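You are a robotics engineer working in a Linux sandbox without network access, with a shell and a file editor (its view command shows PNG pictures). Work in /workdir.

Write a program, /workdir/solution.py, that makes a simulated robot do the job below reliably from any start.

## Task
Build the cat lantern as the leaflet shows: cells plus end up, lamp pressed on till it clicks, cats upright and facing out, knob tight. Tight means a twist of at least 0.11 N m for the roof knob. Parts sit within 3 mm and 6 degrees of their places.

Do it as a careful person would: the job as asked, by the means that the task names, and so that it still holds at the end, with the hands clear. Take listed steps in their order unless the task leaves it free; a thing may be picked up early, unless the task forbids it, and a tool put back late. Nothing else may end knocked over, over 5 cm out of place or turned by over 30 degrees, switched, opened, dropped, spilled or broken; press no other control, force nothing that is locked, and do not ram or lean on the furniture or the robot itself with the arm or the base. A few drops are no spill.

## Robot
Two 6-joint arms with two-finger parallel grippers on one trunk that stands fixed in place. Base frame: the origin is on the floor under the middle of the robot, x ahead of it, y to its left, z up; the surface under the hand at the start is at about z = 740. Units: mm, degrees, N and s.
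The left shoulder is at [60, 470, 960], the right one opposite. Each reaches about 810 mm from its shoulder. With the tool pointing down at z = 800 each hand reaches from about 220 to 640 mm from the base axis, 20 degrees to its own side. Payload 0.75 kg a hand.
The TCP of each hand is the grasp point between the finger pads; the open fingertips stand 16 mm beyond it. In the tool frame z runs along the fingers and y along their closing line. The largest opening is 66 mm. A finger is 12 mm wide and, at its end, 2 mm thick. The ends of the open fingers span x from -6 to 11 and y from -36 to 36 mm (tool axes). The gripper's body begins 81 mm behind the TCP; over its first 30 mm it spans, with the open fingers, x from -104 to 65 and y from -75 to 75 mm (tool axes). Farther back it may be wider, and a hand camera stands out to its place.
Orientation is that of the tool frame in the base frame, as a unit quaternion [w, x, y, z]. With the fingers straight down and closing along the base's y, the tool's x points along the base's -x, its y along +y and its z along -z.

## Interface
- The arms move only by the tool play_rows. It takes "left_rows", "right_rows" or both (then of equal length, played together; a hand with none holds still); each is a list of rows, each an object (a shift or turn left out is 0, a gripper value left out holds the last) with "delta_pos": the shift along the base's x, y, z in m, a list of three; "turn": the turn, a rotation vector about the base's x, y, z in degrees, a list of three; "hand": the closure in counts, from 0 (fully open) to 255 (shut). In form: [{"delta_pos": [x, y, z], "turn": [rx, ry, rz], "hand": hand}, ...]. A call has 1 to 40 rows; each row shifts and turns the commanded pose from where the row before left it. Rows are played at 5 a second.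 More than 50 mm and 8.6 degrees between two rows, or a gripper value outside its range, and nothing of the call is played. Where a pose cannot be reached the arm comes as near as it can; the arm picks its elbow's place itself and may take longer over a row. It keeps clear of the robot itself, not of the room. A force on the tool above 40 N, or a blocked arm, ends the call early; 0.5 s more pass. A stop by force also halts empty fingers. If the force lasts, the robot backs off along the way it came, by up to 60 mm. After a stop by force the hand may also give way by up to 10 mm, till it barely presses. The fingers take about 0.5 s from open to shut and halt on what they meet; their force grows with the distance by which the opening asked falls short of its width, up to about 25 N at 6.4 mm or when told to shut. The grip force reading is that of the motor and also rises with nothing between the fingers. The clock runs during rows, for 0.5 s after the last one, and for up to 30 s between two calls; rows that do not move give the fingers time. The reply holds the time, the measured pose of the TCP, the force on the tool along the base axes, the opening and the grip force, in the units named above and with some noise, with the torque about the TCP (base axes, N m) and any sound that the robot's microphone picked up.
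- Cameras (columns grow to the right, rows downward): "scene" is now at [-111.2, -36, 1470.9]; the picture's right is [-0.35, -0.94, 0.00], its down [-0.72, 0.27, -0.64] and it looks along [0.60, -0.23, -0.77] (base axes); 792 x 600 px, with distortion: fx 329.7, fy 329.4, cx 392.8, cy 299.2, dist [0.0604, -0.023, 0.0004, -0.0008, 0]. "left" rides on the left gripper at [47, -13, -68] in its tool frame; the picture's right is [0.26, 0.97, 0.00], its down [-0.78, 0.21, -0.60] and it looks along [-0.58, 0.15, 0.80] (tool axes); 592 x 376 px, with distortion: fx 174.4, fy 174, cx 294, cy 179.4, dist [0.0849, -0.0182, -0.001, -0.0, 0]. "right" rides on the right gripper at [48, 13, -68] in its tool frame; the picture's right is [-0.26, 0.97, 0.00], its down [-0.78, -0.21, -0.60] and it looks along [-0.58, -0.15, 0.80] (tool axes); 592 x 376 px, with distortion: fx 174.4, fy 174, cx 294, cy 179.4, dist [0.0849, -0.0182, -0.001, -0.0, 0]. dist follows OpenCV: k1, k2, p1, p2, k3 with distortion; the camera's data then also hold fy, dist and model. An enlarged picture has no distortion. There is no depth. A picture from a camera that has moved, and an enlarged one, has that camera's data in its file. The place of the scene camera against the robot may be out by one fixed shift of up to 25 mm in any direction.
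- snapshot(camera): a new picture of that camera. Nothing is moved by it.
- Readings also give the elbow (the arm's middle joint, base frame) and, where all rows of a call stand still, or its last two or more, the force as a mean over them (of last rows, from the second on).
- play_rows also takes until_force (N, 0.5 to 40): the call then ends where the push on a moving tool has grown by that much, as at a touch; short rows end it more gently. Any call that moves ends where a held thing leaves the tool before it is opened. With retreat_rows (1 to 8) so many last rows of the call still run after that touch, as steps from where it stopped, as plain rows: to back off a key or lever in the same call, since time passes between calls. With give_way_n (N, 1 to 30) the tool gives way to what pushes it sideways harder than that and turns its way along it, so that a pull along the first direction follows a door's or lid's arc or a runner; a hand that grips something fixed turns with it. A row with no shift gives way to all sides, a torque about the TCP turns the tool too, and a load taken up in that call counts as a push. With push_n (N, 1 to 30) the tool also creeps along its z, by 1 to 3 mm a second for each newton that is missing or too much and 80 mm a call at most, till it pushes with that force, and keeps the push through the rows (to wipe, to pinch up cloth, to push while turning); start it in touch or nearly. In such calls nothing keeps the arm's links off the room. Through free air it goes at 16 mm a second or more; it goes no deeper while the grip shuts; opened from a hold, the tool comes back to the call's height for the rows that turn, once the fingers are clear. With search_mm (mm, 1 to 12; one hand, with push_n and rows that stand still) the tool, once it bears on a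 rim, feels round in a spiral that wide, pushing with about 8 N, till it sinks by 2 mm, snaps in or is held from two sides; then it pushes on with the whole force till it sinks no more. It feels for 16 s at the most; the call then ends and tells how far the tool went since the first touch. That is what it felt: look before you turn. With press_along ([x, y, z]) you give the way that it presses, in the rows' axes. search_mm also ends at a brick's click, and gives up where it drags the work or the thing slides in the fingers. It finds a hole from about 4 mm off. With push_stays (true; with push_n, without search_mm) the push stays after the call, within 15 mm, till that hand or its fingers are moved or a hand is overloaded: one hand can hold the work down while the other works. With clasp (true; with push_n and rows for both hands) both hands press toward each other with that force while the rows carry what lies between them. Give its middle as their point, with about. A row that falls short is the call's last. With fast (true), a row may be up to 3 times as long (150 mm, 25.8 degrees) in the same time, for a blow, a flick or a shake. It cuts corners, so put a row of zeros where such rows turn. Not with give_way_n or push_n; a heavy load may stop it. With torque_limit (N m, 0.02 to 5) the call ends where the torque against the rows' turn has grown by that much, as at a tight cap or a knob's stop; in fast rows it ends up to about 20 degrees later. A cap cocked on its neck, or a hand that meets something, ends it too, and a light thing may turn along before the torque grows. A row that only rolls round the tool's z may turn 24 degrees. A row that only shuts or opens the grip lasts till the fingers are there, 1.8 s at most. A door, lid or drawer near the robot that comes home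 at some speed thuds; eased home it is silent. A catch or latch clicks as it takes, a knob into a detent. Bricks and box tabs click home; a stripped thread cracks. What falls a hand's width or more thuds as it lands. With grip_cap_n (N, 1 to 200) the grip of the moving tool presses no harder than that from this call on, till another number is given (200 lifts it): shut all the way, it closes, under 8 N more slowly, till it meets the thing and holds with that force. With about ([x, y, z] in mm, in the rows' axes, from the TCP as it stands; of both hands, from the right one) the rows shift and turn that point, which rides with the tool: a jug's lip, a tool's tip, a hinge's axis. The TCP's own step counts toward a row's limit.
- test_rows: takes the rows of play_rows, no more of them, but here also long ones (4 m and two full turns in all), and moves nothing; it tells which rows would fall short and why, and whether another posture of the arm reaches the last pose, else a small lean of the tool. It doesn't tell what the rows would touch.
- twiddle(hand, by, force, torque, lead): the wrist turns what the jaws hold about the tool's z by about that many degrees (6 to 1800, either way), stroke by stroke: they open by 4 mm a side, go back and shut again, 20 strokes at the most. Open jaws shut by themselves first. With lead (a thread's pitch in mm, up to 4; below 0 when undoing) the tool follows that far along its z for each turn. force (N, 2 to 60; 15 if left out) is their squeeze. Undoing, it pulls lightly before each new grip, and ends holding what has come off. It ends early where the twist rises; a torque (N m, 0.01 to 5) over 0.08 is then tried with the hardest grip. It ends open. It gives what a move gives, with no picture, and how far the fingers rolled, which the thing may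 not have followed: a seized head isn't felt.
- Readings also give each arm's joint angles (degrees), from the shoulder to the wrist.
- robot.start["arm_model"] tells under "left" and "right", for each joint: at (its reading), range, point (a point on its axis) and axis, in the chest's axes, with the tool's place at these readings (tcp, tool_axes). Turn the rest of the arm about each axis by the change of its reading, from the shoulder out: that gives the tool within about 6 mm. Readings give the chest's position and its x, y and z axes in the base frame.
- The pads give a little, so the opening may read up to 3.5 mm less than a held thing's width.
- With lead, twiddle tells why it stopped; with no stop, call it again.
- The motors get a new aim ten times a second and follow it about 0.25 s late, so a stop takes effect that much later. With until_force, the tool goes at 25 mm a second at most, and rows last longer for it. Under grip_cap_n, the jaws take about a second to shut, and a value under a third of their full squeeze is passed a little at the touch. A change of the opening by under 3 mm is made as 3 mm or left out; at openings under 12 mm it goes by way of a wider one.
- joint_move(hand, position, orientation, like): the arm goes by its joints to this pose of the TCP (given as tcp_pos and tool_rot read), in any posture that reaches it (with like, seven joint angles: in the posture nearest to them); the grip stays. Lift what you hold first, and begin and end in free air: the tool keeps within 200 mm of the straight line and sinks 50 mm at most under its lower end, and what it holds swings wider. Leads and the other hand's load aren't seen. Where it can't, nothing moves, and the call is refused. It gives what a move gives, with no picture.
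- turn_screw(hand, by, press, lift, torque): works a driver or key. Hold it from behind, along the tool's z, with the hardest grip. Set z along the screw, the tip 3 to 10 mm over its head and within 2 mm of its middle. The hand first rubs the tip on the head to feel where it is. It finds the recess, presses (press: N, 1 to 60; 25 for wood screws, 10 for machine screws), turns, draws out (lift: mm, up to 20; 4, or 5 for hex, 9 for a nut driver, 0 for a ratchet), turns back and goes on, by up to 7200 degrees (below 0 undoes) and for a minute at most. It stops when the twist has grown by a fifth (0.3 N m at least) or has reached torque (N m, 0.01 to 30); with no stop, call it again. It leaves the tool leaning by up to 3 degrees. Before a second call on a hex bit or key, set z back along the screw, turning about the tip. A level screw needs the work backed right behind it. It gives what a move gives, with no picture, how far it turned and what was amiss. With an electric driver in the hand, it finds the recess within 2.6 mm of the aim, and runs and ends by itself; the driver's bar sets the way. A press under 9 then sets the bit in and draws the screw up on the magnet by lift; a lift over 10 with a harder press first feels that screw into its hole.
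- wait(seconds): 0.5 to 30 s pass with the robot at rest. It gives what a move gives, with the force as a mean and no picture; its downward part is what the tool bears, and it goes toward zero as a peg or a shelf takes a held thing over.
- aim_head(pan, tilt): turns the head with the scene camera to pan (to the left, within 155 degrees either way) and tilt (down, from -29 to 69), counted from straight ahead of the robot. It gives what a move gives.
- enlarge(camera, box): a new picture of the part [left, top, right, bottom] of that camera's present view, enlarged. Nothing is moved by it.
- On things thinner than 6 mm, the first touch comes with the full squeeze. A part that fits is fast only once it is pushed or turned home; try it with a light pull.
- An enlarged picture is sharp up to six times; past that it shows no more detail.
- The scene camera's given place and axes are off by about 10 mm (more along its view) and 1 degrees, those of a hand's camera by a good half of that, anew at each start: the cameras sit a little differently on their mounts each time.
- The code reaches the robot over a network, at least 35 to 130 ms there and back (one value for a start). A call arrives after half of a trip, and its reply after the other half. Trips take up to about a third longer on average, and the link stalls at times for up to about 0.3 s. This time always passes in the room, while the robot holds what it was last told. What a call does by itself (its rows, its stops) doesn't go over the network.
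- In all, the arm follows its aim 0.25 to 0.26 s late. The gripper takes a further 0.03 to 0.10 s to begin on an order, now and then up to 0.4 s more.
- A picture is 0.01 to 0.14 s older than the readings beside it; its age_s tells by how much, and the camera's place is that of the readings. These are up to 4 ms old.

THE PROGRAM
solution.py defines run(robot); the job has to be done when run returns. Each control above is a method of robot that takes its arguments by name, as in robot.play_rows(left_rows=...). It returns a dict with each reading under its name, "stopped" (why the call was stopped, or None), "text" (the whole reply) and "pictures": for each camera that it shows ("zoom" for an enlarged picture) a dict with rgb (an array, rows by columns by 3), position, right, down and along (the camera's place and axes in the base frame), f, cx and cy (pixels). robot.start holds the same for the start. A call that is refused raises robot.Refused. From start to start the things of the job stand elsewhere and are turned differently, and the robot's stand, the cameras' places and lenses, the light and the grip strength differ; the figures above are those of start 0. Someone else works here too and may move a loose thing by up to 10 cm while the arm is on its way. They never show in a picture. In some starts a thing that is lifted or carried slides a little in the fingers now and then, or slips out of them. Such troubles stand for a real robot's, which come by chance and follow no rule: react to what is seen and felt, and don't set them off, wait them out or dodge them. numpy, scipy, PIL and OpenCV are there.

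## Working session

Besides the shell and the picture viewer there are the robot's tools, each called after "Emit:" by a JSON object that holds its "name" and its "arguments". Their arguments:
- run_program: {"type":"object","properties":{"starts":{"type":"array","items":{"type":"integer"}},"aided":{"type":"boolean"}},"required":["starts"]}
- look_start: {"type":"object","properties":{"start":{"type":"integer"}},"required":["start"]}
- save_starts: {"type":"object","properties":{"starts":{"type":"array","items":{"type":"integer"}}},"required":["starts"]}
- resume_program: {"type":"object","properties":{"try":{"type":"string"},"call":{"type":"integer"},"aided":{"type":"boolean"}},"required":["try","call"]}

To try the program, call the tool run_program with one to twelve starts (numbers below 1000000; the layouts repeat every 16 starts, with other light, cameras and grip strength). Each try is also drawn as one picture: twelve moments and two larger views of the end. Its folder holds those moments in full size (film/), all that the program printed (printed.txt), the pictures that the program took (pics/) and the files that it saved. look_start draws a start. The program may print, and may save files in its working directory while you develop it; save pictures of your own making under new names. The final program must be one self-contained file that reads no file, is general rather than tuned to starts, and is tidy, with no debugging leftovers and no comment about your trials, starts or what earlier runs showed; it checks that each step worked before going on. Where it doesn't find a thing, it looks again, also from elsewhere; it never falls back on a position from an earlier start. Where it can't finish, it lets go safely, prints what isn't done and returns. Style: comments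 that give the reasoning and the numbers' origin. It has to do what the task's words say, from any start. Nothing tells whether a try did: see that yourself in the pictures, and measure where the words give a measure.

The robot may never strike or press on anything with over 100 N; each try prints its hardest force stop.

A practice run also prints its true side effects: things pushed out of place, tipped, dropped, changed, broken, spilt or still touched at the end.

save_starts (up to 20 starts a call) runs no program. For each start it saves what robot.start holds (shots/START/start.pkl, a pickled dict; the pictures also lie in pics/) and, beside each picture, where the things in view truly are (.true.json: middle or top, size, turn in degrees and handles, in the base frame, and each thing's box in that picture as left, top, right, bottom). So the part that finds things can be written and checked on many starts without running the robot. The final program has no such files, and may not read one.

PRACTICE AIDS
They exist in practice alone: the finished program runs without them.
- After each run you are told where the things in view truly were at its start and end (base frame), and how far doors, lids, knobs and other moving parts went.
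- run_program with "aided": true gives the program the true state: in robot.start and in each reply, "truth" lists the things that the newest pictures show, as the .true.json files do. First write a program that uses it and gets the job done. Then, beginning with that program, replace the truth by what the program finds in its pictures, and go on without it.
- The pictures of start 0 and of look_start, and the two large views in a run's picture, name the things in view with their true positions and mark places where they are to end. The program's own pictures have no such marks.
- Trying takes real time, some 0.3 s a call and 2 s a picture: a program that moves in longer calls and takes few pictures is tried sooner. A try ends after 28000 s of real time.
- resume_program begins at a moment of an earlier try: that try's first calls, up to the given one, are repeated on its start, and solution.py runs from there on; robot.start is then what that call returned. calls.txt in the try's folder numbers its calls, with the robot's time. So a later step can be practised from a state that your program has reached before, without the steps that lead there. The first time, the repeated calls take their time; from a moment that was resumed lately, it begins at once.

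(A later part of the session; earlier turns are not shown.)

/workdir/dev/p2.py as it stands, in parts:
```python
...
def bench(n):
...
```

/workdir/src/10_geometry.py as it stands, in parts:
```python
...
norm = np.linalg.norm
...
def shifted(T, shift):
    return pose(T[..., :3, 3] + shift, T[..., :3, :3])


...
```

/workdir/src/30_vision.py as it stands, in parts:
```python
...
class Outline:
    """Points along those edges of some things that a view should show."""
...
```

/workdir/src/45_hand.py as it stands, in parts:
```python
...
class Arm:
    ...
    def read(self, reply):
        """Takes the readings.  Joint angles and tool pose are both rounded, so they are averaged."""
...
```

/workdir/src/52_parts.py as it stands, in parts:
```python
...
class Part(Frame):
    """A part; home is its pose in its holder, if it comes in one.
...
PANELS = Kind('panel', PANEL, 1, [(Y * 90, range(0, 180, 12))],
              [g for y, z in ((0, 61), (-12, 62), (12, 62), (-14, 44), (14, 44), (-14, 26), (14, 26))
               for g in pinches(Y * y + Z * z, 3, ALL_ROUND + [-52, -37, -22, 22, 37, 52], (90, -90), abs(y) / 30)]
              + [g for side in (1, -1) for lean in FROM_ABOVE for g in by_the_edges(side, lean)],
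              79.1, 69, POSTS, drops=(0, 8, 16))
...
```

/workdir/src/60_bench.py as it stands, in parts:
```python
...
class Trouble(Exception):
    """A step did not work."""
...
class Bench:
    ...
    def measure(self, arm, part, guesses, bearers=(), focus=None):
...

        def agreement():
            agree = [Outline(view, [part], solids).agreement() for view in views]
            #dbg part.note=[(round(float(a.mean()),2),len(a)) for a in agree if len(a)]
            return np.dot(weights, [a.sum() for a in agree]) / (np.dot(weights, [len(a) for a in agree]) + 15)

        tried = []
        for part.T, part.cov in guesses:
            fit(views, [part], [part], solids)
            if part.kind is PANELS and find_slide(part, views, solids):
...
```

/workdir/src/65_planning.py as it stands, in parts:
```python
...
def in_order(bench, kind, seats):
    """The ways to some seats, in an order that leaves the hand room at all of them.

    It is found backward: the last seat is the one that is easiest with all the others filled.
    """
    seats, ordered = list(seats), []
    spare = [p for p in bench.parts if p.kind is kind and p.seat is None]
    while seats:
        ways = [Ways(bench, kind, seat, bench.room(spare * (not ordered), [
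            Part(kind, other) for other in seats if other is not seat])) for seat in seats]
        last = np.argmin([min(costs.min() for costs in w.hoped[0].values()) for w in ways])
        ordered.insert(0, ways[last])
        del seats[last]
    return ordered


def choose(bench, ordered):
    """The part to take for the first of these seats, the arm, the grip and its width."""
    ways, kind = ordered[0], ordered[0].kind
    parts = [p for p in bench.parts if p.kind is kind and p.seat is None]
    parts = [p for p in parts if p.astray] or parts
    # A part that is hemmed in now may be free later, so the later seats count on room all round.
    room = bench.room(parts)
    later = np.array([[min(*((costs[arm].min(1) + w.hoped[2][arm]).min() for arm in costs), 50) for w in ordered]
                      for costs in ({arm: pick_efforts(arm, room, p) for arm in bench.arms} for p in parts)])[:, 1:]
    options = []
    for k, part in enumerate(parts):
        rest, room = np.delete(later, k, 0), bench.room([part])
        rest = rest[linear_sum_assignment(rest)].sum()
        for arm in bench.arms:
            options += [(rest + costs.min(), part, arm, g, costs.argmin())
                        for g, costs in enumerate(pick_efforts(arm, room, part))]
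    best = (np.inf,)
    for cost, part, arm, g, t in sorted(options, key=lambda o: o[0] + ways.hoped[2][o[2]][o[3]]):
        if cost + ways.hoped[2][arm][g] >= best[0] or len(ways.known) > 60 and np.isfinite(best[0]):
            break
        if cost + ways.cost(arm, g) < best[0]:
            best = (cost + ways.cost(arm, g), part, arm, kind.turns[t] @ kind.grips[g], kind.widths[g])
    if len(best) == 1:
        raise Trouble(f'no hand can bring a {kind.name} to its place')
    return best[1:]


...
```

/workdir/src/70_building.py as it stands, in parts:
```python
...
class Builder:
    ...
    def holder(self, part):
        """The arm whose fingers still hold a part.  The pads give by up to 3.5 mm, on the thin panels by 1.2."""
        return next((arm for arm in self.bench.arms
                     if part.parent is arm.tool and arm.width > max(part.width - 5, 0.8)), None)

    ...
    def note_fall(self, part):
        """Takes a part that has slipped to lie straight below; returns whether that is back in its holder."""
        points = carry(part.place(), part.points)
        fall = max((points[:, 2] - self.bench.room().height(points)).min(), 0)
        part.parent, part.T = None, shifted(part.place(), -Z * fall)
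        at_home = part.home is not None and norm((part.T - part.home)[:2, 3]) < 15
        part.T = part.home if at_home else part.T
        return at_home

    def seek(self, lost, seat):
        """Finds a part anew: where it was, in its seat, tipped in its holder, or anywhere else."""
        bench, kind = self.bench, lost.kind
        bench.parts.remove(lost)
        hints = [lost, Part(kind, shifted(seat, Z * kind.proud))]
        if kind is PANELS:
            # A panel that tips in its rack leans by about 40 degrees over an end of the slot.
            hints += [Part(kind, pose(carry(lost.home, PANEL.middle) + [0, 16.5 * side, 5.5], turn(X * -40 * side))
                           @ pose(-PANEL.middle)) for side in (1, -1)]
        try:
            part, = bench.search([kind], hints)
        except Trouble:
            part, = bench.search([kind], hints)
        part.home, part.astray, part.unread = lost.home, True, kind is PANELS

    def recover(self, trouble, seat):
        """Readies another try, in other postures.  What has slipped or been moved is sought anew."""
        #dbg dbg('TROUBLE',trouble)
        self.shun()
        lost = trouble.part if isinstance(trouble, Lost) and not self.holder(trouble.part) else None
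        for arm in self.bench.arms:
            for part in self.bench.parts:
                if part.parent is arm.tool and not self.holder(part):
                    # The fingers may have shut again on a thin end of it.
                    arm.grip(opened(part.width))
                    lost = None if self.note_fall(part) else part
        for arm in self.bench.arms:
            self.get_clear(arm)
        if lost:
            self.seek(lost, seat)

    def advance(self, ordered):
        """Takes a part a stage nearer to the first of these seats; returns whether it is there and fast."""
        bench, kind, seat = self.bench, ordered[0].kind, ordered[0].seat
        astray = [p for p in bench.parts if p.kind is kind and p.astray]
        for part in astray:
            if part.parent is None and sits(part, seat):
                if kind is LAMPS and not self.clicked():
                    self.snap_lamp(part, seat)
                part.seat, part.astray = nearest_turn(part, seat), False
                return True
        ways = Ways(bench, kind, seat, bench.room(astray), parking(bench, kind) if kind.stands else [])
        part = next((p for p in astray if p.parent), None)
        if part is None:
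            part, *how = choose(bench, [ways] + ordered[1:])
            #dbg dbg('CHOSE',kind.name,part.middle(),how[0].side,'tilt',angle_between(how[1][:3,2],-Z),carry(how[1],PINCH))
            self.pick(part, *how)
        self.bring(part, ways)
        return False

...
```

```bash
cd /workdir && cat src/55_finding.py src/35_plan_view.py
```

```text
# ---------------------------------------------------------------- finding loose parts
# Edges that no known thing explains mark the spots.  There each way that a part can lie is
# tried against the edges, and the best guesses are fitted and checked for their colours.

SEARCHED = (-250, 185, -480, 540)     # the table's near part, from its edge to the leaflet: x, x, y, y
# How far light and shade move a colour: its brightness, red against green and green against
# blue, as logarithms.  The cells' glossy blue mirrors the wood, and the diffuser glows.
SHADING = {BLUE: (0.5, 0.3, 0.33), WHITE: (0.3, 0.08, 0.12), AMBER: (0.35, 0.2, 0.25), GOLD: (0.4, 0.12, 0.2),
           BROWN: (0.25, 0.1, 0.14), YELLOW: (0.3, 0.1, 0.2), CREAM: (0.3, 0.08, 0.13), BLACK: (0.5, 0.15, 0.2),
           ORANGE: (0.3, 0.15, 0.2), IVORY: (0.22, 0.08, 0.12), COAL: (0.35, 0.12, 0.15)}


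def doubt_at(part, shift, angle):
    """A part's covariance from deviations along and about the board's axes, at the part's middle."""
    J = transfer(inv(pose(part.middle())) @ part.place())
    return J @ spread(shift, angle) @ J.T


def sightings(views, part, most=3):
    """The views that show a part largest."""
    sizes = [v.f / carry(inv(v.camera.place()), part.middle())[2] * v.inside(v.project(part.middle()), -10) for v in views]
    return [views[k] for k in np.argsort(sizes)[::-1][:most] if sizes[k] > 0]


def hues(rgb):
    level = np.log(np.asarray(rgb, float) + 12)
    return np.stack([level.mean(-1), level[..., 0] - level[..., 1], level[..., 1] - level[..., 2]], -1)


def shown(view, spots, thing, others):
    """The colour that a thing has at each of these pixels; -1 where it does not show."""
    triangles, owners = view.surfaces([thing] + [t for t in others if t is not thing] + view.covers)
    owners = np.r_[owners, [[-1, 0]]][view.cast(triangles, spots)[1]]
    mine = (owners[:, 0] == 0) & view.inside(spots)
    return np.where(mine[:, None], thing.shape.colours[owners[:, 1] * mine], -1)


def note_light(view, board, others):
    """Notes the colour of a view's light, which the board's wood shows."""
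    spots = np.stack(np.meshgrid(np.arange(8, view.size[0], 16), np.arange(8, view.size[1], 16)), -1).reshape(-1, 2)
    spots = spots[(shown(view, spots, board, others) == WOOD).all(1)]
    if len(spots) >= 20:
        view.light = hues(np.percentile(view.read(view.smooth, spots), 60, axis=0)) - hues(WOOD)
    return view


def colour_match(views, part, others):
    """How well the pictures have the part's colours where it should show: 0 to 1."""
    misses = {}
    for view in views:
        corners = view.project(carry(part.place(), part.points[::5]))
        spots = np.stack(np.meshgrid(*np.linspace(corners.min(0), corners.max(0), 22).T), -1).reshape(-1, 2)
        colours = shown(view, spots, part, others)
        # Upright faces are lit mostly by the wood, and take on its hue.
        if part.kind is PANELS and abs(part.T[2, 0]) < 0.25 or part.kind is POSTS and abs(part.T[2, 2]) > 0.85:
            colours[colours[:, 0] >= 0] = CREAM if part.kind is PANELS else BLACK
        for colour, leeway in SHADING.items():
            mine = spots[(colours == colour).all(1)]
            if len(mine) > 5:
                miss = (np.median(hues(view.read(view.smooth, mine)), 0) - view.light - hues(colour)) / leeway
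                misses.setdefault(colour, []).append(miss @ miss)
    return np.exp(-np.mean([np.median(m) for m in misses.values()]) / 12) if misses else 0


def cat_likeness(view, panel, others):
    """How well the blue of a view correlates with the cat's body and head on a panel's -x face."""
    y, z = np.mgrid[-10:17:2, 12:61:2].reshape(2, -1)
    cat = (np.hypot((y - 2) / 8.5, (z - 23.8) / 13.8) < 1) | (np.hypot(y - 2.7, z - 43.5) < 6.5)
    spots = view.project(carry(panel.place(), np.c_[0 * y - 1.5, y, z]))
    # The fingers are as dark as the cat, so spots within 4 mm of them do not count.
    free = np.uint8(shown(view, spots, panel, others)[:, 0] >= 0).reshape(14, -1)
    free = cv2.erode(free, np.ones((5, 5), np.uint8)).ravel() > 0
    if free.mean() < 0.5 or angle_between(panel.middle() - view.camera.place()[:3, 3], panel.place()[:3, 0]) > 70:
        return 0
    cat, blue = cat[free], view.read(view.smooth, spots[free])[:, 2]
    return unit(cat - cat.mean()) @ unit(blue.mean() - blue)


def stray_spots(view, known):
    """Pixels round which a view has many edges that the known things do not explain."""
    view.edge_distances()
    explained = cv2.dilate(view.covered(view.covers), np.ones((9, 9), np.uint8))
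    for spot in np.round(Outline(view, known, [], most=20000).pixels).astype(int):
        cv2.circle(explained, tuple(spot.tolist()), 4, 1, -1)
    v, u = np.nonzero(view.found & (explained == 0))
    slope = norm(np.hypot(view.gx[v, u], view.gy[v, u]), axis=1)
    ground = view.on_level(np.c_[u, v], 10)
    mm = carry(inv(view.camera.place()), ground)[:, 2] / view.f
    x0, x1, y0, y1 = SEARCHED
    length = np.histogram2d(ground[:, 0], ground[:, 1], [np.arange(x0, x1, 3), np.arange(y0, y1, 3)],
                            weights=np.clip(mm, 0, 1.5) * slope / (slope + 8 * view.faint))[0]
    length = cv2.GaussianBlur(length.astype(np.float32), (0, 0), 2.7) * 46
    spots = []
    while length.max() > 4 and len(spots) < 60:
        i, j = np.unravel_index(length.argmax(), length.shape)
        spots.append(view.project([x0 + 3 * i + 1.5, y0 + 3 * j + 1.5, 10]))
        cv2.circle(length, (int(j), int(i)), 6, 0, -1)
    return spots


def coloured(view, spot, kind):
    """Whether one of a kind's colours shows within 15 mm of a pixel."""
    grid = np.stack(np.meshgrid(*[np.arange(-15, 16, 2)] * 2, 0), -1).reshape(-1, 3)
    seen = hues(view.read(view.smooth, view.project(view.on_level(spot, 10) + grid))) - view.light
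    return any((norm((seen - hues(colour)) / leeway, axis=1) < 1.7).mean() > 0.03
               for colour, leeway in SHADING.items() if (kind.shape.colours == colour).all(1).any())


def guesses(kind, view, spot):
    """The ways that a part of this kind can lie under a pixel: level, or leaning on something."""
    near = 6 + 0.8 * kind.shape.radius
    for R in kind.rests:
        turned = (kind.points - kind.shape.middle) @ R.T
        for level, lean in ((0, 0), (TABLE_Z, 0), (0, 16), (TABLE_Z, 16), (TABLE_Z, 34), (0, 40), (0, 65)):
            middle = view.on_level(spot, level - turned[:, 2].min())
            beyond = np.abs(middle[:2]) - [BOARD_X, BOARD_Y]
            sides = np.flatnonzero((np.abs(beyond) < near) & (beyond.max() < near) & bool(level))
            if not lean:
                tilts = [np.eye(3)] if (beyond.max() > -5 if level else beyond.max() < near) else []
            elif kind.stands:
                tilts = [turn(np.cross(Z, np.eye(3)[k] * np.sign(middle[k])) * lean) for k in sides if R[2, 2] > 0.9]
            else:
                # Posts and panels fall among the holders, where any end or side may be propped up.
                propped = abs(R[2, 0]) > 0.9 and (len(sides) if level else beyond.max() < 0)
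                ways = range(0, 360, 90) if kind is PANELS else (90, 270)
                tilts = [turn(heading(bearing(R[:, 2]) + way) * lean) for way in ways if propped]
            for tilt in tilts:
                middle = view.on_level(spot, level - (turned @ tilt[2]).min())
                part = Part(kind, pose(middle, tilt @ R) @ pose(-kind.shape.middle))
                rocking = 6 if lean else 0.7 if abs(R[2, 2]) > 0.99 else 3
                part.cov = doubt_at(part, (2, 2, 2 if lean else 0.3), (rocking, rocking, 6))
                if not kind.stands:
                    # They may also lie across other things, and so nearer to the camera.
                    ray = np.r_[unit(middle - view.camera.place()[:3, 3]) @ part.T[:3, :3], 0, 0, 0]
                    part.cov = part.cov + np.outer(6 * ray, 6 * ray)
                yield part


def slid_to_edges(part, view):
    """Slides a guess over the table to where its outline fits best; returns how much that stands out."""
    outline = Outline(view, [part], [], most=45, whole=True)
    if len(outline.pixels) < 12:
        return 0
    middle = part.middle()
    scale = view.f / carry(inv(view.camera.place()), middle)[2]
    step = max(1, round(1.1 * scale))
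    reach = int(min(0.7 * part.shape.radius + 4, 26) * scale / step)
    offsets = np.arange(-reach, reach + 1) * step
    way = np.round(np.arctan2(outline.normal[:, 1], outline.normal[:, 0]) * 8 / np.pi).astype(int) % 8
    u, v = (np.clip(outline.pixels[:, k, None].astype(int) + offsets, 0, view.size[k] - 1) for k in (0, 1))
    near = view.edge_distances()[way[:, None, None], v[:, :, None], u[:, None]] / 4 / max(1.3, 1.1 * scale)
    score = (1 / (1 + near * near)).mean(0)
    i, j = np.unravel_index(score.argmax(), score.shape)
    part.T = shifted(part.T, view.on_level(view.project(middle) + offsets[[j, i]], middle[2]) - middle)
    return score.max() - score.mean()


def rests(part, room, slack):
    """Whether a part could lie there, give or take slack mm: inside nothing, and borne under its middle."""
    points = carry(part.place(), part.points)
    if (points[:, 2] < room.height(points) - slack).mean() > 0.1:
        return False
    borne = points[points[:, 2] < room.height(points, 2) + slack, :2] - part.middle()[:2]
    return len(borne) > 0 and max(borne.min(0).max(), -borne.max(0).min()) < 3 + slack


def overlap(part, other):
    gaps = cKDTree(carry(other.place(), other.points)).query(carry(part.place(), part.points))[0]
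    return (gaps < 3).mean() > 0.1


def ends_agreement(part, views, others):
    """The share of the edges at the ends of a post or panel that the views bear out.  The rest looks alike all along."""
    agree, (low, high) = [], (11.5, 82.5) if part.kind is POSTS else (0.4, 70)
    for outline in (Outline(view, [part], others, most=3000) for view in views):
        z = carry(inv(part.place()) @ outline.view.camera.place(), outline.points)[:, 2]
        agree += list(outline.agreement()[(z < low) | (z > high)])
    return sum(agree) / (len(agree) + 15)


def find_slide(part, views, others):
    """Shifts a post or panel along its length to where its ends fit clearly better; returns whether it did."""
    first, tried = part.T, []
    for shift in range(-24, 13):
        part.T = first @ at(z=shift)
        tried.append((ends_agreement(part, views, others) - 0.08 * bool(shift), part.T))
    part.T = max(tried, key=lambda t: t[0])[1]
    return norm(part.T - first) > 0


def find_spin(post, views, others):
    """Turns a post about its axis to where its ends fit best."""
    first, cov, tried, J = post.T, post.cov, [], transfer(pose(-POST.middle))
    for yaw in range(-60, 60, 12):
        post.T, post.cov = first @ at(yaw=yaw), J @ spread(0.4, (0.4, 0.4, 5)) @ J.T
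        fit(views, [post], [post], others, wide=False)
        tried.append((ends_agreement(post, views, others), post.T))
    best = max(tried, key=lambda t: t[0])[1]
    post.T, post.cov = best if abs(change_of(first, best)[5]) > 6 else first, cov


def rating(part, views, known):
    """Fits a guess to some views, and tells how well they bear it out: 0 to 1."""
    agree, count, _ = fit(views, [part], [part], known)
    colour = colour_match(views, part, known)
    if part.kind is POSTS and agree * colour > 0.3:
        # Only its ends tell which way round a post lies.  Its grooves hardly show, so less has to agree.
        tried = []
        for part.T in (part.T, part.T @ pose(POST.middle, turn(X * 180)) @ pose(-POST.middle)):
            find_slide(part, views, known)
            find_spin(part, views, known)
            agree, count, _ = fit(views, [part], [part], known, wide=False)
            tried.append((0.4 * agree + 0.9 * ends_agreement(part, views, known), count, part.T))
        agree, count, part.T = max(tried, key=lambda t: t[0])
    #dbg part.note=(agree,count,colour)
    # Few edge points may agree by chance, so they count for less.
    return agree * count / (count + 40) * colour


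def identify(wanted, searched, views, known, room, hints):
    """Guesses at parts of the wanted kinds, in the searched views and at the hints.

    Returns them with their ratings by all the views, the best first.
    """
    spots = [(view, spot) for view in searched for spot in stray_spots(view, known)]
    rated = []
    for hint in hints:
        part = Part(hint.kind, hint.T)
        part.cov = hint.cov
        rated.append((rating(part, sightings(views, part), known), part))
    for kind in dict.fromkeys(wanted):
        slid = [(slid_to_edges(part, view), part, view) for view, spot in spots if coloured(view, spot, kind)
                for part in guesses(kind, view, spot)]
        tried = []
        for _, part, view in sorted(slid, key=lambda guess: -guess[0])[:300]:
            first = np.r_[part.middle(), 15 * part.T[:3, 2]]
            if any(norm(first - other) < 3 for other in tried) or not rests(part, room, 6):
                continue
            if colour_match([view], part, known) < 0.4:
                continue
            tried.append(first)
            seen = rating(part, [view] + sightings([v for v in views if v is not view], part, 2), known)
            # Most parts stand upright.
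            rated.append((seen * rests(part, room, 2.5) * (1 if part.T[2, 2] > 0.7 else 0.95), part))
            if len(tried) >= 8 + 4 * wanted.count(kind):
                break
    return sorted(rated, key=lambda guess: -guess[0])
# ---------------------------------------------------------------- finding the board from far off

def drawn_flat(eye, things, corner, size, step):
    """The things as seen from eye, thrown onto the board's plane: rows along y, step mm a pixel."""
    image = np.zeros((size[1], size[0], 3), np.float32)
    triangles = np.concatenate([carry(t.place(), t.shape.triangles) for t in things])
    colours = np.concatenate([t.shape.colours for t in things])
    rays = triangles - eye
    shown = np.flatnonzero(((np.cross(rays[:, 0], rays[:, 1]) * rays[:, 2]).sum(1) < 0)
                           & (rays[..., 2].max(1) < -20))
    spots = (eye - rays * eye[2] / np.minimum(rays[..., 2:], -20))[..., :2]
    spots = np.round((spots - corner) / step * 16).astype(np.int32)
    for k in shown[np.argsort(triangles[shown, :, 2].mean(1))]:
        cv2.fillConvexPoly(image, spots[k], colours[k].tolist(), cv2.LINE_8, 4)
    return image


def contrast(image, valid, blur):
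    """How each pixel's colour stands out from its surroundings, whatever the light."""
    weight = valid[..., None].astype(np.float32)
    level = np.log(image + 30) * weight
    around = cv2.GaussianBlur(level, (0, 0), blur) / (cv2.GaussianBlur(weight, (0, 0), blur)[..., None] + 1e-3)
    return np.tanh(2 * (level - around)) * weight


def board_offset(view, things, covers, reach, yaws):
    """The shift and turn in the board's plane that take a camera to its place, and the match (0 to 1).

    The picture is thrown onto that plane, and a drawing of the things is slid over it.
    """
    step, half = 3, np.array([BOARD_X, BOARD_Y])
    drawing = drawn_flat(view.camera.place()[:3, 3], things, -half, 2 * half // step, step)
    pattern = contrast(drawing, drawing.any(2), 10)
    size = 2 * (half + reach) // step
    grid = np.stack([*np.meshgrid(np.arange(size[0]), np.arange(size[1])), np.zeros(size[::-1])], -1)
    grid = grid * step - [*(half + reach), 0]
    covered = view.covered(covers)
    best = (-1, None)
    for yaw in yaws:
        pixels = view.project(carry(at(yaw=yaw), grid))
        valid = view.inside(pixels) & (view.read(covered, pixels)[..., 0] == 0)
        seen = contrast(view.read(view.smooth, pixels), valid, 10)
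        power = cv2.matchTemplate(np.float32(valid), (pattern ** 2).sum(2), cv2.TM_CCORR)
        clutter = cv2.matchTemplate((seen ** 2).sum(2), np.ones_like(pattern[..., 0]), cv2.TM_CCORR)
        score = cv2.matchTemplate(seen, pattern, cv2.TM_CCORR) / np.sqrt(
            np.maximum(power, 0.2 * (pattern ** 2).sum()) * np.maximum(clutter, 1))
        _, top, _, spot = cv2.minMaxLoc(score)
        if top > best[0]:
            best = (top, inv(at(yaw=yaw) @ at(*(np.array(spot) * step - reach))))
    return best[1], best[0]


def register(view, frame, things, others, reach):
    """Moves a frame that bears a camera, from up to reach mm off, till its picture fits the things."""
    offset, match = board_offset(view, things, others, reach, range(-9, 10, 3))
    frame.T = offset @ frame.T
    # What is left after that is mostly a swing of the camera about the board's middle.
    J = transfer(frame.T)
    frame.cov = J @ spread((3, 3, 8), 2) @ J.T
    for _ in range(2):
        agree, count, (cov,) = fit([view], things, [frame], others)
        frame.cov = 0.1 * frame.cov + cov
    frame.cov = cov
    return agree if match > 0.25 else 0
```

```bash
cd /workdir && cp -r src old/src_022b && python - <<'EOF'
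import re
def sub(f,a,b):
    s=open(f).read(); assert s.count(a)==1,(f,a,s.count(a)); open(f,'w').write(s.replace(a,b))
P='src/65_planning.py'; B='src/70_building.py'; M='src/60_bench.py'
sub(P,'''def choose(bench, ordered):
    """The part to take for the first of these seats, the arm, the grip and its width."""
    ways, kind = ordered[0], ordered[0].kind
    parts = [p for p in bench.parts if p.kind is kind and p.seat is None]
    parts = [p for p in parts if p.astray] or parts
''','''def choose(bench, ordered, parts):
    """Which of some parts to take for the first of these seats, the arm, the grip and its width; or nothing."""
    ways, kind = ordered[0], ordered[0].kind
''')
sub(P,'''    if len(best) == 1:
        raise Trouble(f'no hand can bring a {kind.name} to its place')
    return best[1:]
''','''    return best[1:]
''')
sub(B,'''        astray = [p for p in bench.parts if p.kind is kind and p.astray]
''','''        spare = [p for p in bench.parts if p.kind is kind and p.seat is None]
        astray = [p for p in spare if p.astray]
''')
sub(B,'''            part, *how = choose(bench, [ways] + ordered[1:])
''','''            # A part that has strayed goes first, unless it is hemmed in till others are gone.
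            plans = [ways] + ordered[1:]
            choice = astray and choose(bench, plans, astray) or choose(bench, plans, spare)
            if not choice:
                raise Trouble(f'no hand can bring a {kind.name} to its place')
            part, *how = choice
''')
sub(B,'''        """Takes a part that has slipped to lie straight below; returns whether that is back in its holder."""
''','''        """Takes a part that has slipped to lie straight below."""
''')
sub(B,'''        at_home = part.home is not None and norm((part.T - part.home)[:2, 3]) < 15
        part.T = part.home if at_home else part.T
        return at_home
''','')
sub(B,'''        """Finds a part anew: where it was, in its seat, tipped in its holder, or anywhere else."""
''','''        """Finds a part anew: where it was, in its seat, back in its holder, or anywhere else."""
''')
sub(B,'''        hints = [lost, Part(kind, shifted(seat, Z * kind.proud))]
''','''        hints = [Part(kind, T) for T in (lost.T, shifted(seat, Z * kind.proud), lost.home) if T is not None]
''')
sub(B,'''                    lost = None if self.note_fall(part) else part
''','''                    self.note_fall(part)
                    lost = part
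''')
sub(M,'''        def agreement():
            agree = [Outline(view, [part], solids).agreement() for view in views]
            #dbg part.note=[(round(float(a.mean()),2),len(a)) for a in agree if len(a)]
            return np.dot(weights, [a.sum() for a in agree]) / (np.dot(weights, [len(a) for a in agree]) + 15)
''','''        def agreement():
            agree = [Outline(view, [part], solids).agreement() for view in views]
            #dbg part.note=[(round(float(a.mean()),2),len(a)) for a in agree if len(a)]
            # Seen edge on, a panel looks the same however it has tipped; so no view may speak against it.
            if part.kind is PANELS and any(len(a) > 60 and a.mean() < 0.33 for a in agree):
                return 0
            return np.dot(weights, [a.sum() for a in agree]) / (np.dot(weights, [len(a) for a in agree]) + 15)
''')
EOF
grep -n "choose(" -r src dev/*.py | head -20; cat dev/p3.py; cat dev/x5.py
```

```text
src/65_planning.py:194:def choose(bench, ordered, parts):
src/70_building.py:427:            choice = astray and choose(bench, plans, astray) or choose(bench, plans, spare)
dev/p2.py:24:                try: part,arm,G,w=choose(b,[ways]+ordered[1:])
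# kinematic dry run of the whole Builder on the 16 layouts (perfect arm, perfect sight)
exec(open('all.py').read()); exec(open('p2.py').read().split('def sim')[0].replace('from all import *',''))
OUT=[]; V=os.environ.get('V')
def dbg(*a):
    s=' '.join(('%.1f'%x if isinstance(x,(float,np.floating)) else str(x)) for x in a)
    if V: print(s)
    if a[0] in('TROUBLE','GAVE UP') or 'NARROW' in s: OUT.append(CUR[0]+': '+s[:14]+s[-40:].split(']')[-1])
    if a[0]=='CHOSE': CUR[0]=a[1]
CUR=['']; ROWS=[0]
def mark(b): pass
def follow(s,path,free=True,push=0,**k):
    s.q=np.array(path[-1]); ROWS[0]+=len(path)+5.5; s.update(); s.force=0; s.sent=chain(s.q)[0]
    if room_in_joints(s.q)<-5: OUT.append('JOINT %s %s'%(CUR[0],s.q))
    if push>23: s.sounds.append('snap')
    s.twist=0
    return {'stopped':None}
def grip(s,width,most=200):
    s.width=width if width else s.last; s.update(); ROWS[0]+=6
def send(s,poses,**k): s.twist=1; ROWS[0]+=4
Arm.follow,Arm.grip,Arm.send=follow,grip,send
_take=Builder.take
def take(s,arm,part,g,w,most=200): arm.last=w; return _take(s,arm,part,g,w,most)
Builder.take=take
_ho=Builder.hand_over
def ho(s,*a): N['pass']+=1; return _ho(s,*a)
Builder.hand_over=ho
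_cs=Builder.check_seated
_tk=Builder.turn_knob
def tk(s,arm,axis,way):
    n=len(stroke(arm,axis,arm.tool.T,way)); N.setdefault('strokes',[]).append((n*8,round(angle_between(arm.tool.T[:3,2],-Z)))); _tk(s,arm,axis,way); return len(N['strokes'])>2
Builder.turn_knob=tk
_wk=Builder.wring_knob
def wk(s,arm,axis):
    N['wring']=(round(angle_between(arm.tool.T[:3,2],-Z)),np.round(arm.q),np.round(arm.joints(screwed(arm.tool.T,axis,np.array([-12])))[0]-arm.q,1)); return _wk(s,arm,axis)
Builder.wring_knob=wk
def me(s,arm,part,guesses,*a): part.T=guesses[0][0]; return True
Bench.measure=me; Bench.follow_board=lambda s:None; Builder.survey=lambda s:None
SKIP=[K[k] for k in os.environ.get('SKIP','').split(',') if k]
for n in map(int,sys.argv[1:]):
    t=time.time(); OUT.clear(); N={'pass':0}; ROWS[0]=0
    B=Builder(Fake(n)); B.bench=bench(n)
    for a in B.bench.arms: a.force=0
    try: B.build(); B.withdraw()
    except Trouble as e: OUT.append('GAVE UP %s'%e)
    print(n,'%.0fs'%(time.time()-t),N,'sim %.0f'%(ROWS[0]/5),OUT,flush=True)
# fault injection: the fingers let a post and a panel go during a lift or on the way
SKIP=[CELLS,LAMPS,DIFFUSERS,FRAMES,ROOFS,KNOBS]
Builder.tighten_knob=lambda s,k:None
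_F={'n':{},'mode':None,'plan':None}
_pick=Builder.pick; _slide=Arm.slide; _swing=Arm.swing; _take=Builder.take
def pick(s,part,arm,grip,width):
    if _F['plan'] is None:
        r=_F['r']=np.random.default_rng(int(abs(s.bench.eye.T[0,3]*1000)))
        _F['plan']={(PANELS,int(r.integers(1,3))):'lift',(POSTS,int(r.integers(1,4))):'lift',(POSTS,int(r.integers(5,8))):'carry',(PANELS,int(r.integers(4,7))):'carry'}
    _F['n'][part.kind]=_F['n'].get(part.kind,0)+1
    _F['part'],_F['mode']=part,_F['plan'].get((part.kind,_F['n'][part.kind]))
    return _pick(s,part,arm,grip,width)
def drop(arm):
    dbg('INJECT',_F['mode'],_F['part'].kind.name,_F['part'].middle()); _F['mode']=None
    arm.grip(_F['part'].width+12); arm.grip(0); return {'stopped':'injected'}
def slide(s,T,*a,**k):
    if _F['mode']=='lift' and _F['part'].parent is s.tool:
        _slide(s,shifted(s.tool.T,Z*_F['r'].uniform(16,30)),7); return drop(s)
    return _slide(s,T,*a,**k)
def swing(s,stops,*a):
    if _F['mode']=='carry' and _F['part'].parent is s.tool:
        _swing(s,[s.q+(stops[0]-s.q)*_F['r'].uniform(.2,.9)],*a); return drop(s)
    return _swing(s,stops,*a)
Builder.pick,Arm.slide,Arm.swing=pick,slide,swing
```

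```bash
cd /workdir && cat src/40_arm.py src/45_hand.py
```

```text
# ---------------------------------------------------------------- kinematics
# Lengths as in robot.start["arm_model"].  Joints: waist, shoulder, elbow, forearm roll, wrist
# pitch, wrist roll.  The limits keep some degrees from the joints' ends, from a straight elbow
# (11 degrees) and from a straight wrist, where the robot's own solver might change posture.

UPPER_ARM, FOREARM, HAND = np.array([59.55, 0, 300]), 300, 199.744
LOWEST = np.array([-120, -60, 20, -160, 10, -168])
HIGHEST = np.array([120, 66, 160, 160, 120, 168])


def about(axis, angle):
    """Rotation matrices about the coordinate axis 0, 1 or 2, for any number of angles."""
    c, s = np.cos(np.asarray(angle) * RAD), np.sin(np.asarray(angle) * RAD)
    R = np.zeros(c.shape + (3, 3))
    i, j = (axis + 1) % 3, (axis + 2) % 3
    R[..., axis, axis], R[..., i, i], R[..., j, j], R[..., i, j], R[..., j, i] = 1, c, c, -s, s
    return R


def chain(q):
    """The tool's pose in the shoulder's frame, and a point and the axis of each joint."""
    R = [about(2, q[0])]
    for axis, angle in zip((1, 1, 2, 1, 2), q[1:]):
        R.append(R[-1] @ about(axis, angle))
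    elbow = R[1] @ UPPER_ARM
    wrist = elbow + R[2][:, 2] * FOREARM
    points = np.array([0 * Z, 0 * Z, elbow, wrist, wrist, wrist])
    axes = np.array([r[:, k] for r, k in zip(R, (2, 1, 1, 2, 1, 2))])
    return pose(wrist + R[5][:, 2] * HAND, R[5]), points, axes


def leverage(q, point):
    """How a point on the tool shifts (mm) and turns (degrees) with a degree of each joint: 6 x 6."""
    _, points, axes = chain(q)
    return np.c_[np.cross(axes, point - points) * RAD, axes].T


def joints_for(T):
    """The joints, elbow up, that give these tool poses; a straight elbow where out of reach."""
    wrist = T[..., :3, 3] - T[..., :3, 2] * HAND
    upper, crank = norm(UPPER_ARM), np.arctan2(UPPER_ARM[0], UPPER_ARM[2])
    bend = np.arccos(np.clip(((wrist ** 2).sum(-1) - upper ** 2 - FOREARM ** 2) / (2 * upper * FOREARM), -1, 1))
    lean = (np.arctan2(norm(wrist[..., :2], axis=-1), wrist[..., 2])
            - np.arctan2(FOREARM * np.sin(bend), upper + FOREARM * np.cos(bend)))
    waist = np.arctan2(wrist[..., 1], wrist[..., 0])
    M = np.swapaxes(about(2, waist / RAD) @ about(1, (lean + bend) / RAD), -1, -2) @ T[..., :3, :3]
    return np.stack([waist, lean - crank, bend + crank, np.arctan2(M[..., 1, 2], M[..., 0, 2]),
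                     np.arccos(np.clip(M[..., 2, 2], -1, 1)), np.arctan2(M[..., 2, 1], -M[..., 2, 0])], -1) / RAD


def room_in_joints(q):
    return np.minimum(q - LOWEST, HIGHEST - q).min(-1)


def weight_on_joints(q):
    """The torques (N m) of the arm's own weight, from the masses of a ViperX 300's links."""
    T, points, axes = chain(q)
    elbow, wrist = points[2:4]
    masses = ((1, 0.79, 0.68 * elbow), (2, 0.32, elbow + 0.35 * (wrist - elbow)),
              (3, 0.41, elbow + 0.84 * (wrist - elbow)), (4, 0.115, wrist + 45 * T[:3, 2]),
              (5, 0.6, wrist + 120 * T[:3, 2] - 12 * T[:3, 0]))
    return sum(kg * 0.00981 * (np.cross(Z, middle - points) * axes).sum(1) * (np.arange(6) <= link)
               for link, kg, middle in masses)
# ---------------------------------------------------------------- an arm

SAG = np.array([0, 0.13, 0.17, 0.8, 0.8, 0.8])       # degrees that a joint gives per N m
PLAY = np.array([0.12, 0.14, 0.1, 0.18, 0.2, 0.17])  # degrees that friction leaves it behind its command,
DRAG = np.array([0, 0.09, 0.08, 0.1, 0.1, 0.1])      # and how many more per N m
WOBBLE = spread(0.6, 0.18)                           # how far any move strays from its aim, by chance
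WIDEST = 66.0
# What is unknown of an arm at first: the zeros of its joints, its shoulder's place against the
# board (as far as the scene camera is off) and its camera's place on the hand.
DOUBT = np.array([0.6, 0.6, 0.6, 2.5, 2.5, 2.5, 15, 15, 5, 0.3, 0.3, 1.5, 5, 5, 5, 0.6, 0.6, 0.6])
SCATTER = spread(0.4, 0.15)                          # what a calibrated arm is still off by


def quaternion_pose(position, q):
    return pose(position, Rotation.from_quat(np.roll(q, -1)).as_matrix())


def camera_pose(picture):
    axes = np.array([picture['right'], picture['down'], picture['along']]).T
    return pose(picture['position'], Rotation.from_matrix(axes).as_matrix())


class Arm:
    """An arm, its calibration against the board, and moves that allow for its soft joints."""

    def __init__(self, robot, side):
        self.robot, self.side = robot, side
        self.sign = 1 if side == 'left' else -1
        self.shoulder = at(60, 470 * self.sign, 960)
        self.stand = self.shoulder
        self.errors, self.doubt, self.sightings = np.zeros(18), np.diag(DOUBT ** 2), []
        self.local = np.eye(4)
        self.cap, self.sounds, self.goal, self.shunned = 200, [], None, []
        self.tool = Frame(np.eye(4))
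        self.lens = inv(self.reading(robot.start)) @ camera_pose(robot.start['pictures'][side])
        self.camera = Frame(self.lens, parent=self.tool)
        self.fingers = [Frame(np.eye(4), parent=self.tool, shape=shape) for shape in FINGERS]
        self.forearm = Frame(np.eye(4), shape=LOWER_ARM)
        self.body = [*self.fingers, Frame(np.eye(4), parent=self.tool, shape=PALMS[side]), self.forearm]
        self.read(robot.start)
        # For each joint an offset and factors on its sag and its play; then how far off self.sent may be.
        self.habits = np.repeat([0.0, 1, 1], 6)
        self.habit_doubt = np.diag(np.repeat([0.04, 0.15, 0.2, 0], 6) ** 2)
        self.lose_track()

    def reading(self, reply):
        return quaternion_pose(reply[self.side + '_tcp_pos'], reply[self.side + '_tool_rot'])

    def read(self, reply):
        """Takes the readings.  Joint angles and tool pose are both rounded, so they are averaged."""
        q = np.delete(reply[self.side + '_joint angles'], 2) * np.array([-self.sign, 1, 1] * 2)
        q[5] *= -self.sign
        T, told = chain(q)[0], inv(self.shoulder) @ self.reading(reply)
        J = leverage(q, T[:3, 3])
        miss = np.r_[told[:3, 3] - T[:3, 3], turn_of(told @ inv(T))]
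        self.q = q + np.linalg.solve(J.T @ J + 2 * np.eye(6), J.T @ miss)
        self.width = reply[self.side + '_gripper_width']
        self.twist = -np.dot(reply[self.side + '_torque'], self.reading(reply)[:3, 2])
        self.sounds += [reply['heard']] if reply.get('heard') else []
        #dbg self.force = np.array(reply[self.side + '_ft_force'])
        self.update()

    def update(self):
        self.tool.T = self.tool_at(self.q)
        self.camera.T = nudged(self.lens, self.errors[12:])
        for finger, way in zip(self.fingers, (1, -1)):
            finger.T = at(y=way * self.width / 2)
        self.forearm.T = self.tool.T @ self.wrist(self.q)

    def wrist(self, q):
        """The forearm's end in the tool's frame."""
        q = q + self.errors[:6]
        return pose(-HAND * Z, about(2, -q[..., 5]) @ about(1, -q[..., 4]))

    def base(self):
        return self.local @ nudged(self.stand, self.errors[6:12])

    def tool_at(self, q):
        """Where the tool truly is, in the board's frame, at these joint readings."""
        return self.base() @ chain(q + self.errors[:6])[0]

    def joints(self, T):
        return joints_for(inv(self.base()) @ T) - self.errors[:6]

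    def camera_at(self, q):
        """The camera's pose at these readings, and how it changes with each of the errors."""
        T = chain(q + self.errors[:6])[0] @ nudged(self.lens, self.errors[12:])
        J = np.kron(np.eye(2), T[:3, :3].T) @ leverage(q + self.errors[:6], T[:3, 3])
        return nudged(self.stand, self.errors[6:12]) @ T, np.c_[J, transfer(T), np.eye(6)]

    def tool_doubt(self):
        J = transfer(inv(self.camera.T)) @ self.camera_at(self.q)[1]
        return J @ self.doubt @ J.T + SCATTER

    def calibrate(self):
        """Adds the tool's pose as just measured, and finds the errors that explain all such poses."""
        J = transfer(self.camera.T)
        self.sightings.append((self.q, self.camera.place(), np.linalg.inv(J @ (self.tool.cov + SCATTER) @ J.T)))
        for _ in range(3):
            information, pull = np.diag(DOUBT ** -2), -self.errors / DOUBT ** 2
            for q, seen, weight in self.sightings:
                T, J = self.camera_at(q)
                miss = change_of(T, seen)
                weight = weight / (1 + miss @ weight @ miss / 12)
                information, pull = information + J.T @ weight @ J, pull + J.T @ weight @ miss
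            self.doubt = np.linalg.inv(information)
            self.errors = self.errors + self.doubt @ pull
        self.local = np.eye(4)
        self.update()

    def shift(self, motion):
        """Carries all that is known of the arm's place along with a motion against the board."""
        self.stand, self.local = motion @ self.stand, np.eye(4)
        self.sightings = [(q, motion @ seen, weight) for q, seen, weight in self.sightings]
        self.update()

    def anchor(self, seen):
        """Makes the readings agree, in postures near this one, with the camera's pose as seen."""
        self.update()
        self.local = nudged(np.eye(4), change_of(np.eye(4), seen @ inv(self.camera.place()) @ self.local))
        self.update()

    def lag(self, q, way, push=0 * Z):
        """The matrix that gives, from the habits, how far each joint stays behind its command.

        way is the sign of each joint's motion, and push the force (N) that the tool is to exert.
        """
        load = weight_on_joints(q) + leverage(q, chain(q)[0][:3, 3])[:3].T @ push / -(1000 * RAD)
        return np.hstack([np.eye(6), np.diag(-SAG * load), np.diag(way * (PLAY + DRAG * np.abs(load)))])

    def command_for(self, q, push=0):
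        """The commanded pose that keeps the arm at rest at these readings, pushing down by so many newtons."""
        return chain(q + self.lag(q, 0, -Z * push) @ self.habits)[0]

    def lose_track(self):
        """Guesses the commanded pose anew, after the robot has changed it by itself."""
        self.sent = self.command_for(self.q)
        self.habit_doubt[18:], self.habit_doubt[:, 18:] = 0, 0
        self.habit_doubt[18:, 18:] = spread(8, 0.5)

    def learn(self, command, way):
        """A Kalman filter's step: the joints that were sliding at a move's end show their lag."""
        sliding = np.abs(way) > 0.9
        J = leverage(self.q, chain(self.q)[0][:3, 3])
        back = np.linalg.solve(J.T @ J + 0.01 * np.eye(6), J.T)
        H = np.hstack([self.lag(self.q, way), back])[sliding]
        miss = (command - self.q)[sliding] - H[:, :18] @ self.habits
        noise = (back @ WOBBLE @ back.T + 0.07 ** 2 * np.eye(6))[np.ix_(sliding, sliding)]
        self.habit_doubt[:6, :6] += 0.01 ** 2 * np.eye(6)
        surprise = miss @ np.linalg.solve(H @ self.habit_doubt @ H.T + noise, miss)
        #dbg if surprise>15: dbg('   surprise',self.side,surprise,miss,sliding*1)
        if surprise > 40:
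            self.habit_doubt[18:, 18:] += spread(3, 0.3)
        gain = self.habit_doubt @ H.T @ np.linalg.inv(H @ self.habit_doubt @ H.T + noise)
        step = gain @ miss
        self.habits += step[:18]
        self.sent = pose(self.sent[:3, 3] - step[18:21], turn(-step[21:]) @ self.sent[:3, :3])
        self.habit_doubt -= gain @ H @ self.habit_doubt

    def follow(self, path, free=True, push=0, **stops):
        """Moves through these joint readings, a row for each, and returns the last reply.

        Each joint is commanded ahead by its lag, and by its share of a downward push (N): a
        command that merely lay deeper would shove sideways too, as the joints are not equally
        stiff.  The last row takes push and play back, or the joints would creep on.  Only free
        moves are learned from.
        """
        path = np.array([self.q, *path])
        last, commands = len(path) - 1, []
        forces = np.minimum(np.arange(last + 1) / min(last, 3), 1)[:, None] * -Z * push
        aims = np.array([q + (self.lag(q, 0, f) - self.lag(q, 0)) @ self.habits for q, f in zip(path, forces)])
        for k in range(1, last + 1):
            way = np.clip((aims[min(k + 1, last)] - aims[max(k - 3, 0)]) / 0.05, -1, 1)
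            commands.append(path[k] + self.lag(path[k], way, forces[k]) @ self.habits)
        reply = self.send([chain(q)[0] for q in commands + commands[-1:] * 2] + [self.command_for(path[-1])], **stops)
        if free and not reply['stopped']:
            self.learn(commands[-1], way * ((self.q - path[max(last - 3, 0)]) * way > 0.05))
        return reply

    def send(self, poses, **stops):
        """Plays rows that take the commanded pose through these poses of the shoulder's frame."""
        rows = []
        for T in poses:
            shift, swing = T[:3, 3] - self.sent[:3, 3], turn_of(T @ inv(self.sent))
            count = int(max(norm(shift) / 49, norm(swing) / 8.5)) + 1
            rows += [{'delta_pos': (shift / count / 1000).tolist(), 'turn': (swing / count).tolist()}] * count
            self.sent = T
        for start in range(0, len(rows), 40):
            reply = self.robot.play_rows(**{self.side + '_rows': rows[start:start + 40]}, **stops)
            self.read(reply)
            # A row that falls short ends the call too, but only the text says so.
            reply['stopped'] = reply['stopped'] or 'out of reach' in reply['text']
            if reply['stopped']:
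                self.lose_track()
                break
        return reply

    def swing(self, stops, pace=1):
        """Goes by the joints through these joint readings; at pace 1 nearly as fast as rows may.

        The arm cuts corners and swings past its goal, so the rows grow shorter toward both ends.
        """
        fine = np.concatenate([[self.q], *(np.linspace(a, b, 9)[1:] for a, b in zip([self.q, *stops], stops))])
        poses = [chain(q)[0] for q in fine]
        steps = np.array([change_of(a, b) for a, b in zip(poses, poses[1:])])
        length = np.cumsum([0, *np.maximum(norm(steps[:, :3], axis=1) / 42, norm(steps[:, 3:], axis=1) / 8) + 1e-6])
        marks = [0]
        for end in length[8::8]:
            while marks[-1] < end:
                gone, left = marks[-1], length[-1] - marks[-1]
                marks.append(min(end, gone + pace * min(1, 0.2 + 0.45 * gone, 0.08 + 0.4 * left)))
        return self.follow(np.transpose([np.interp(marks[1:], length, joint) for joint in fine.T]))

    def slide(self, T, pace=15, free=True, push=0):
        """Goes straight to a tool pose, by pace mm a row."""
        change = change_of(self.tool.T, T)
        count = int(max(norm(change[:3]) / pace, norm(change[3:]) / 4)) + 1
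        shares = [*np.arange(1, count) / count, *[1 - 0.25 / count] * int(norm(change[:3]) > 6), 1]
        return self.follow([self.joints(nudged(self.tool.T, change * share)) for share in shares], free, push)

    def grip(self, width, most=200):
        """Sets the opening; 0 shuts the fingers, with their full force or with so many newtons at most."""
        counts = int(np.clip(round(255 * (1 - width / WIDEST)), 0, 255))
        cap, self.cap = {'grip_cap_n': most} if most != self.cap else {}, most
        self.read(self.robot.play_rows(**{self.side + '_rows': [{'hand': counts}]}, **cap))
```

```bash
cd /workdir/dev && (timeout 500 python p3.py 0 6 9 > /tmp/a.txt 2>&1 &) ; timeout 500 python p3.py 5 14 3; sleep 5; cat /tmp/a.txt
```

```text
5 43s {'pass': 1, 'strokes': [(168, 15), (320, 0), (320, 0)], 'wring': (0, array([41., 20., 88.,  0., 72., -9.]), array([-0.1,  0. , -0. ,  0. , -0. , 11.9]))} sim 769 []
14 39s {'pass': 6, 'strokes': [(152, 7), (320, 0), (320, 0)], 'wring': (0, array([ 34.,  36.,  61.,   0.,  83., -11.]), array([-0.1,  0. , -0. ,  0. ,  0. , 11.9]))} sim 892 []
3 49s {'pass': 4, 'strokes': [(24, 30), (120, 25), (120, 25)], 'wring': (16, array([49., 37., 60.,  2., 67., -7.]), array([ 1.2,  0. , -0. , -4. ,  0. , 14.3]))} sim 870 ['panel: travel right 1 NARROW']
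0 58s {'pass': 1, 'strokes': [(152, 7), (320, 0), (320, 0)], 'wring': (0, array([ 50.,  34.,  64.,   0.,  81., -10.]), array([-0.1,  0. , -0. , -0. ,  0. , 11.9]))} sim 903 ['cell: travel left 3  NARROW']
6 48s {'pass': 6, 'strokes': [(88, 7), (320, 0), (320, 0)], 'wring': (0, array([  38.,   42.,   50.,    0.,   88., -157.]), array([ 0.1,  0.1, -0.2,  0. ,  0.1, 12.1]))} sim 1001 []
```

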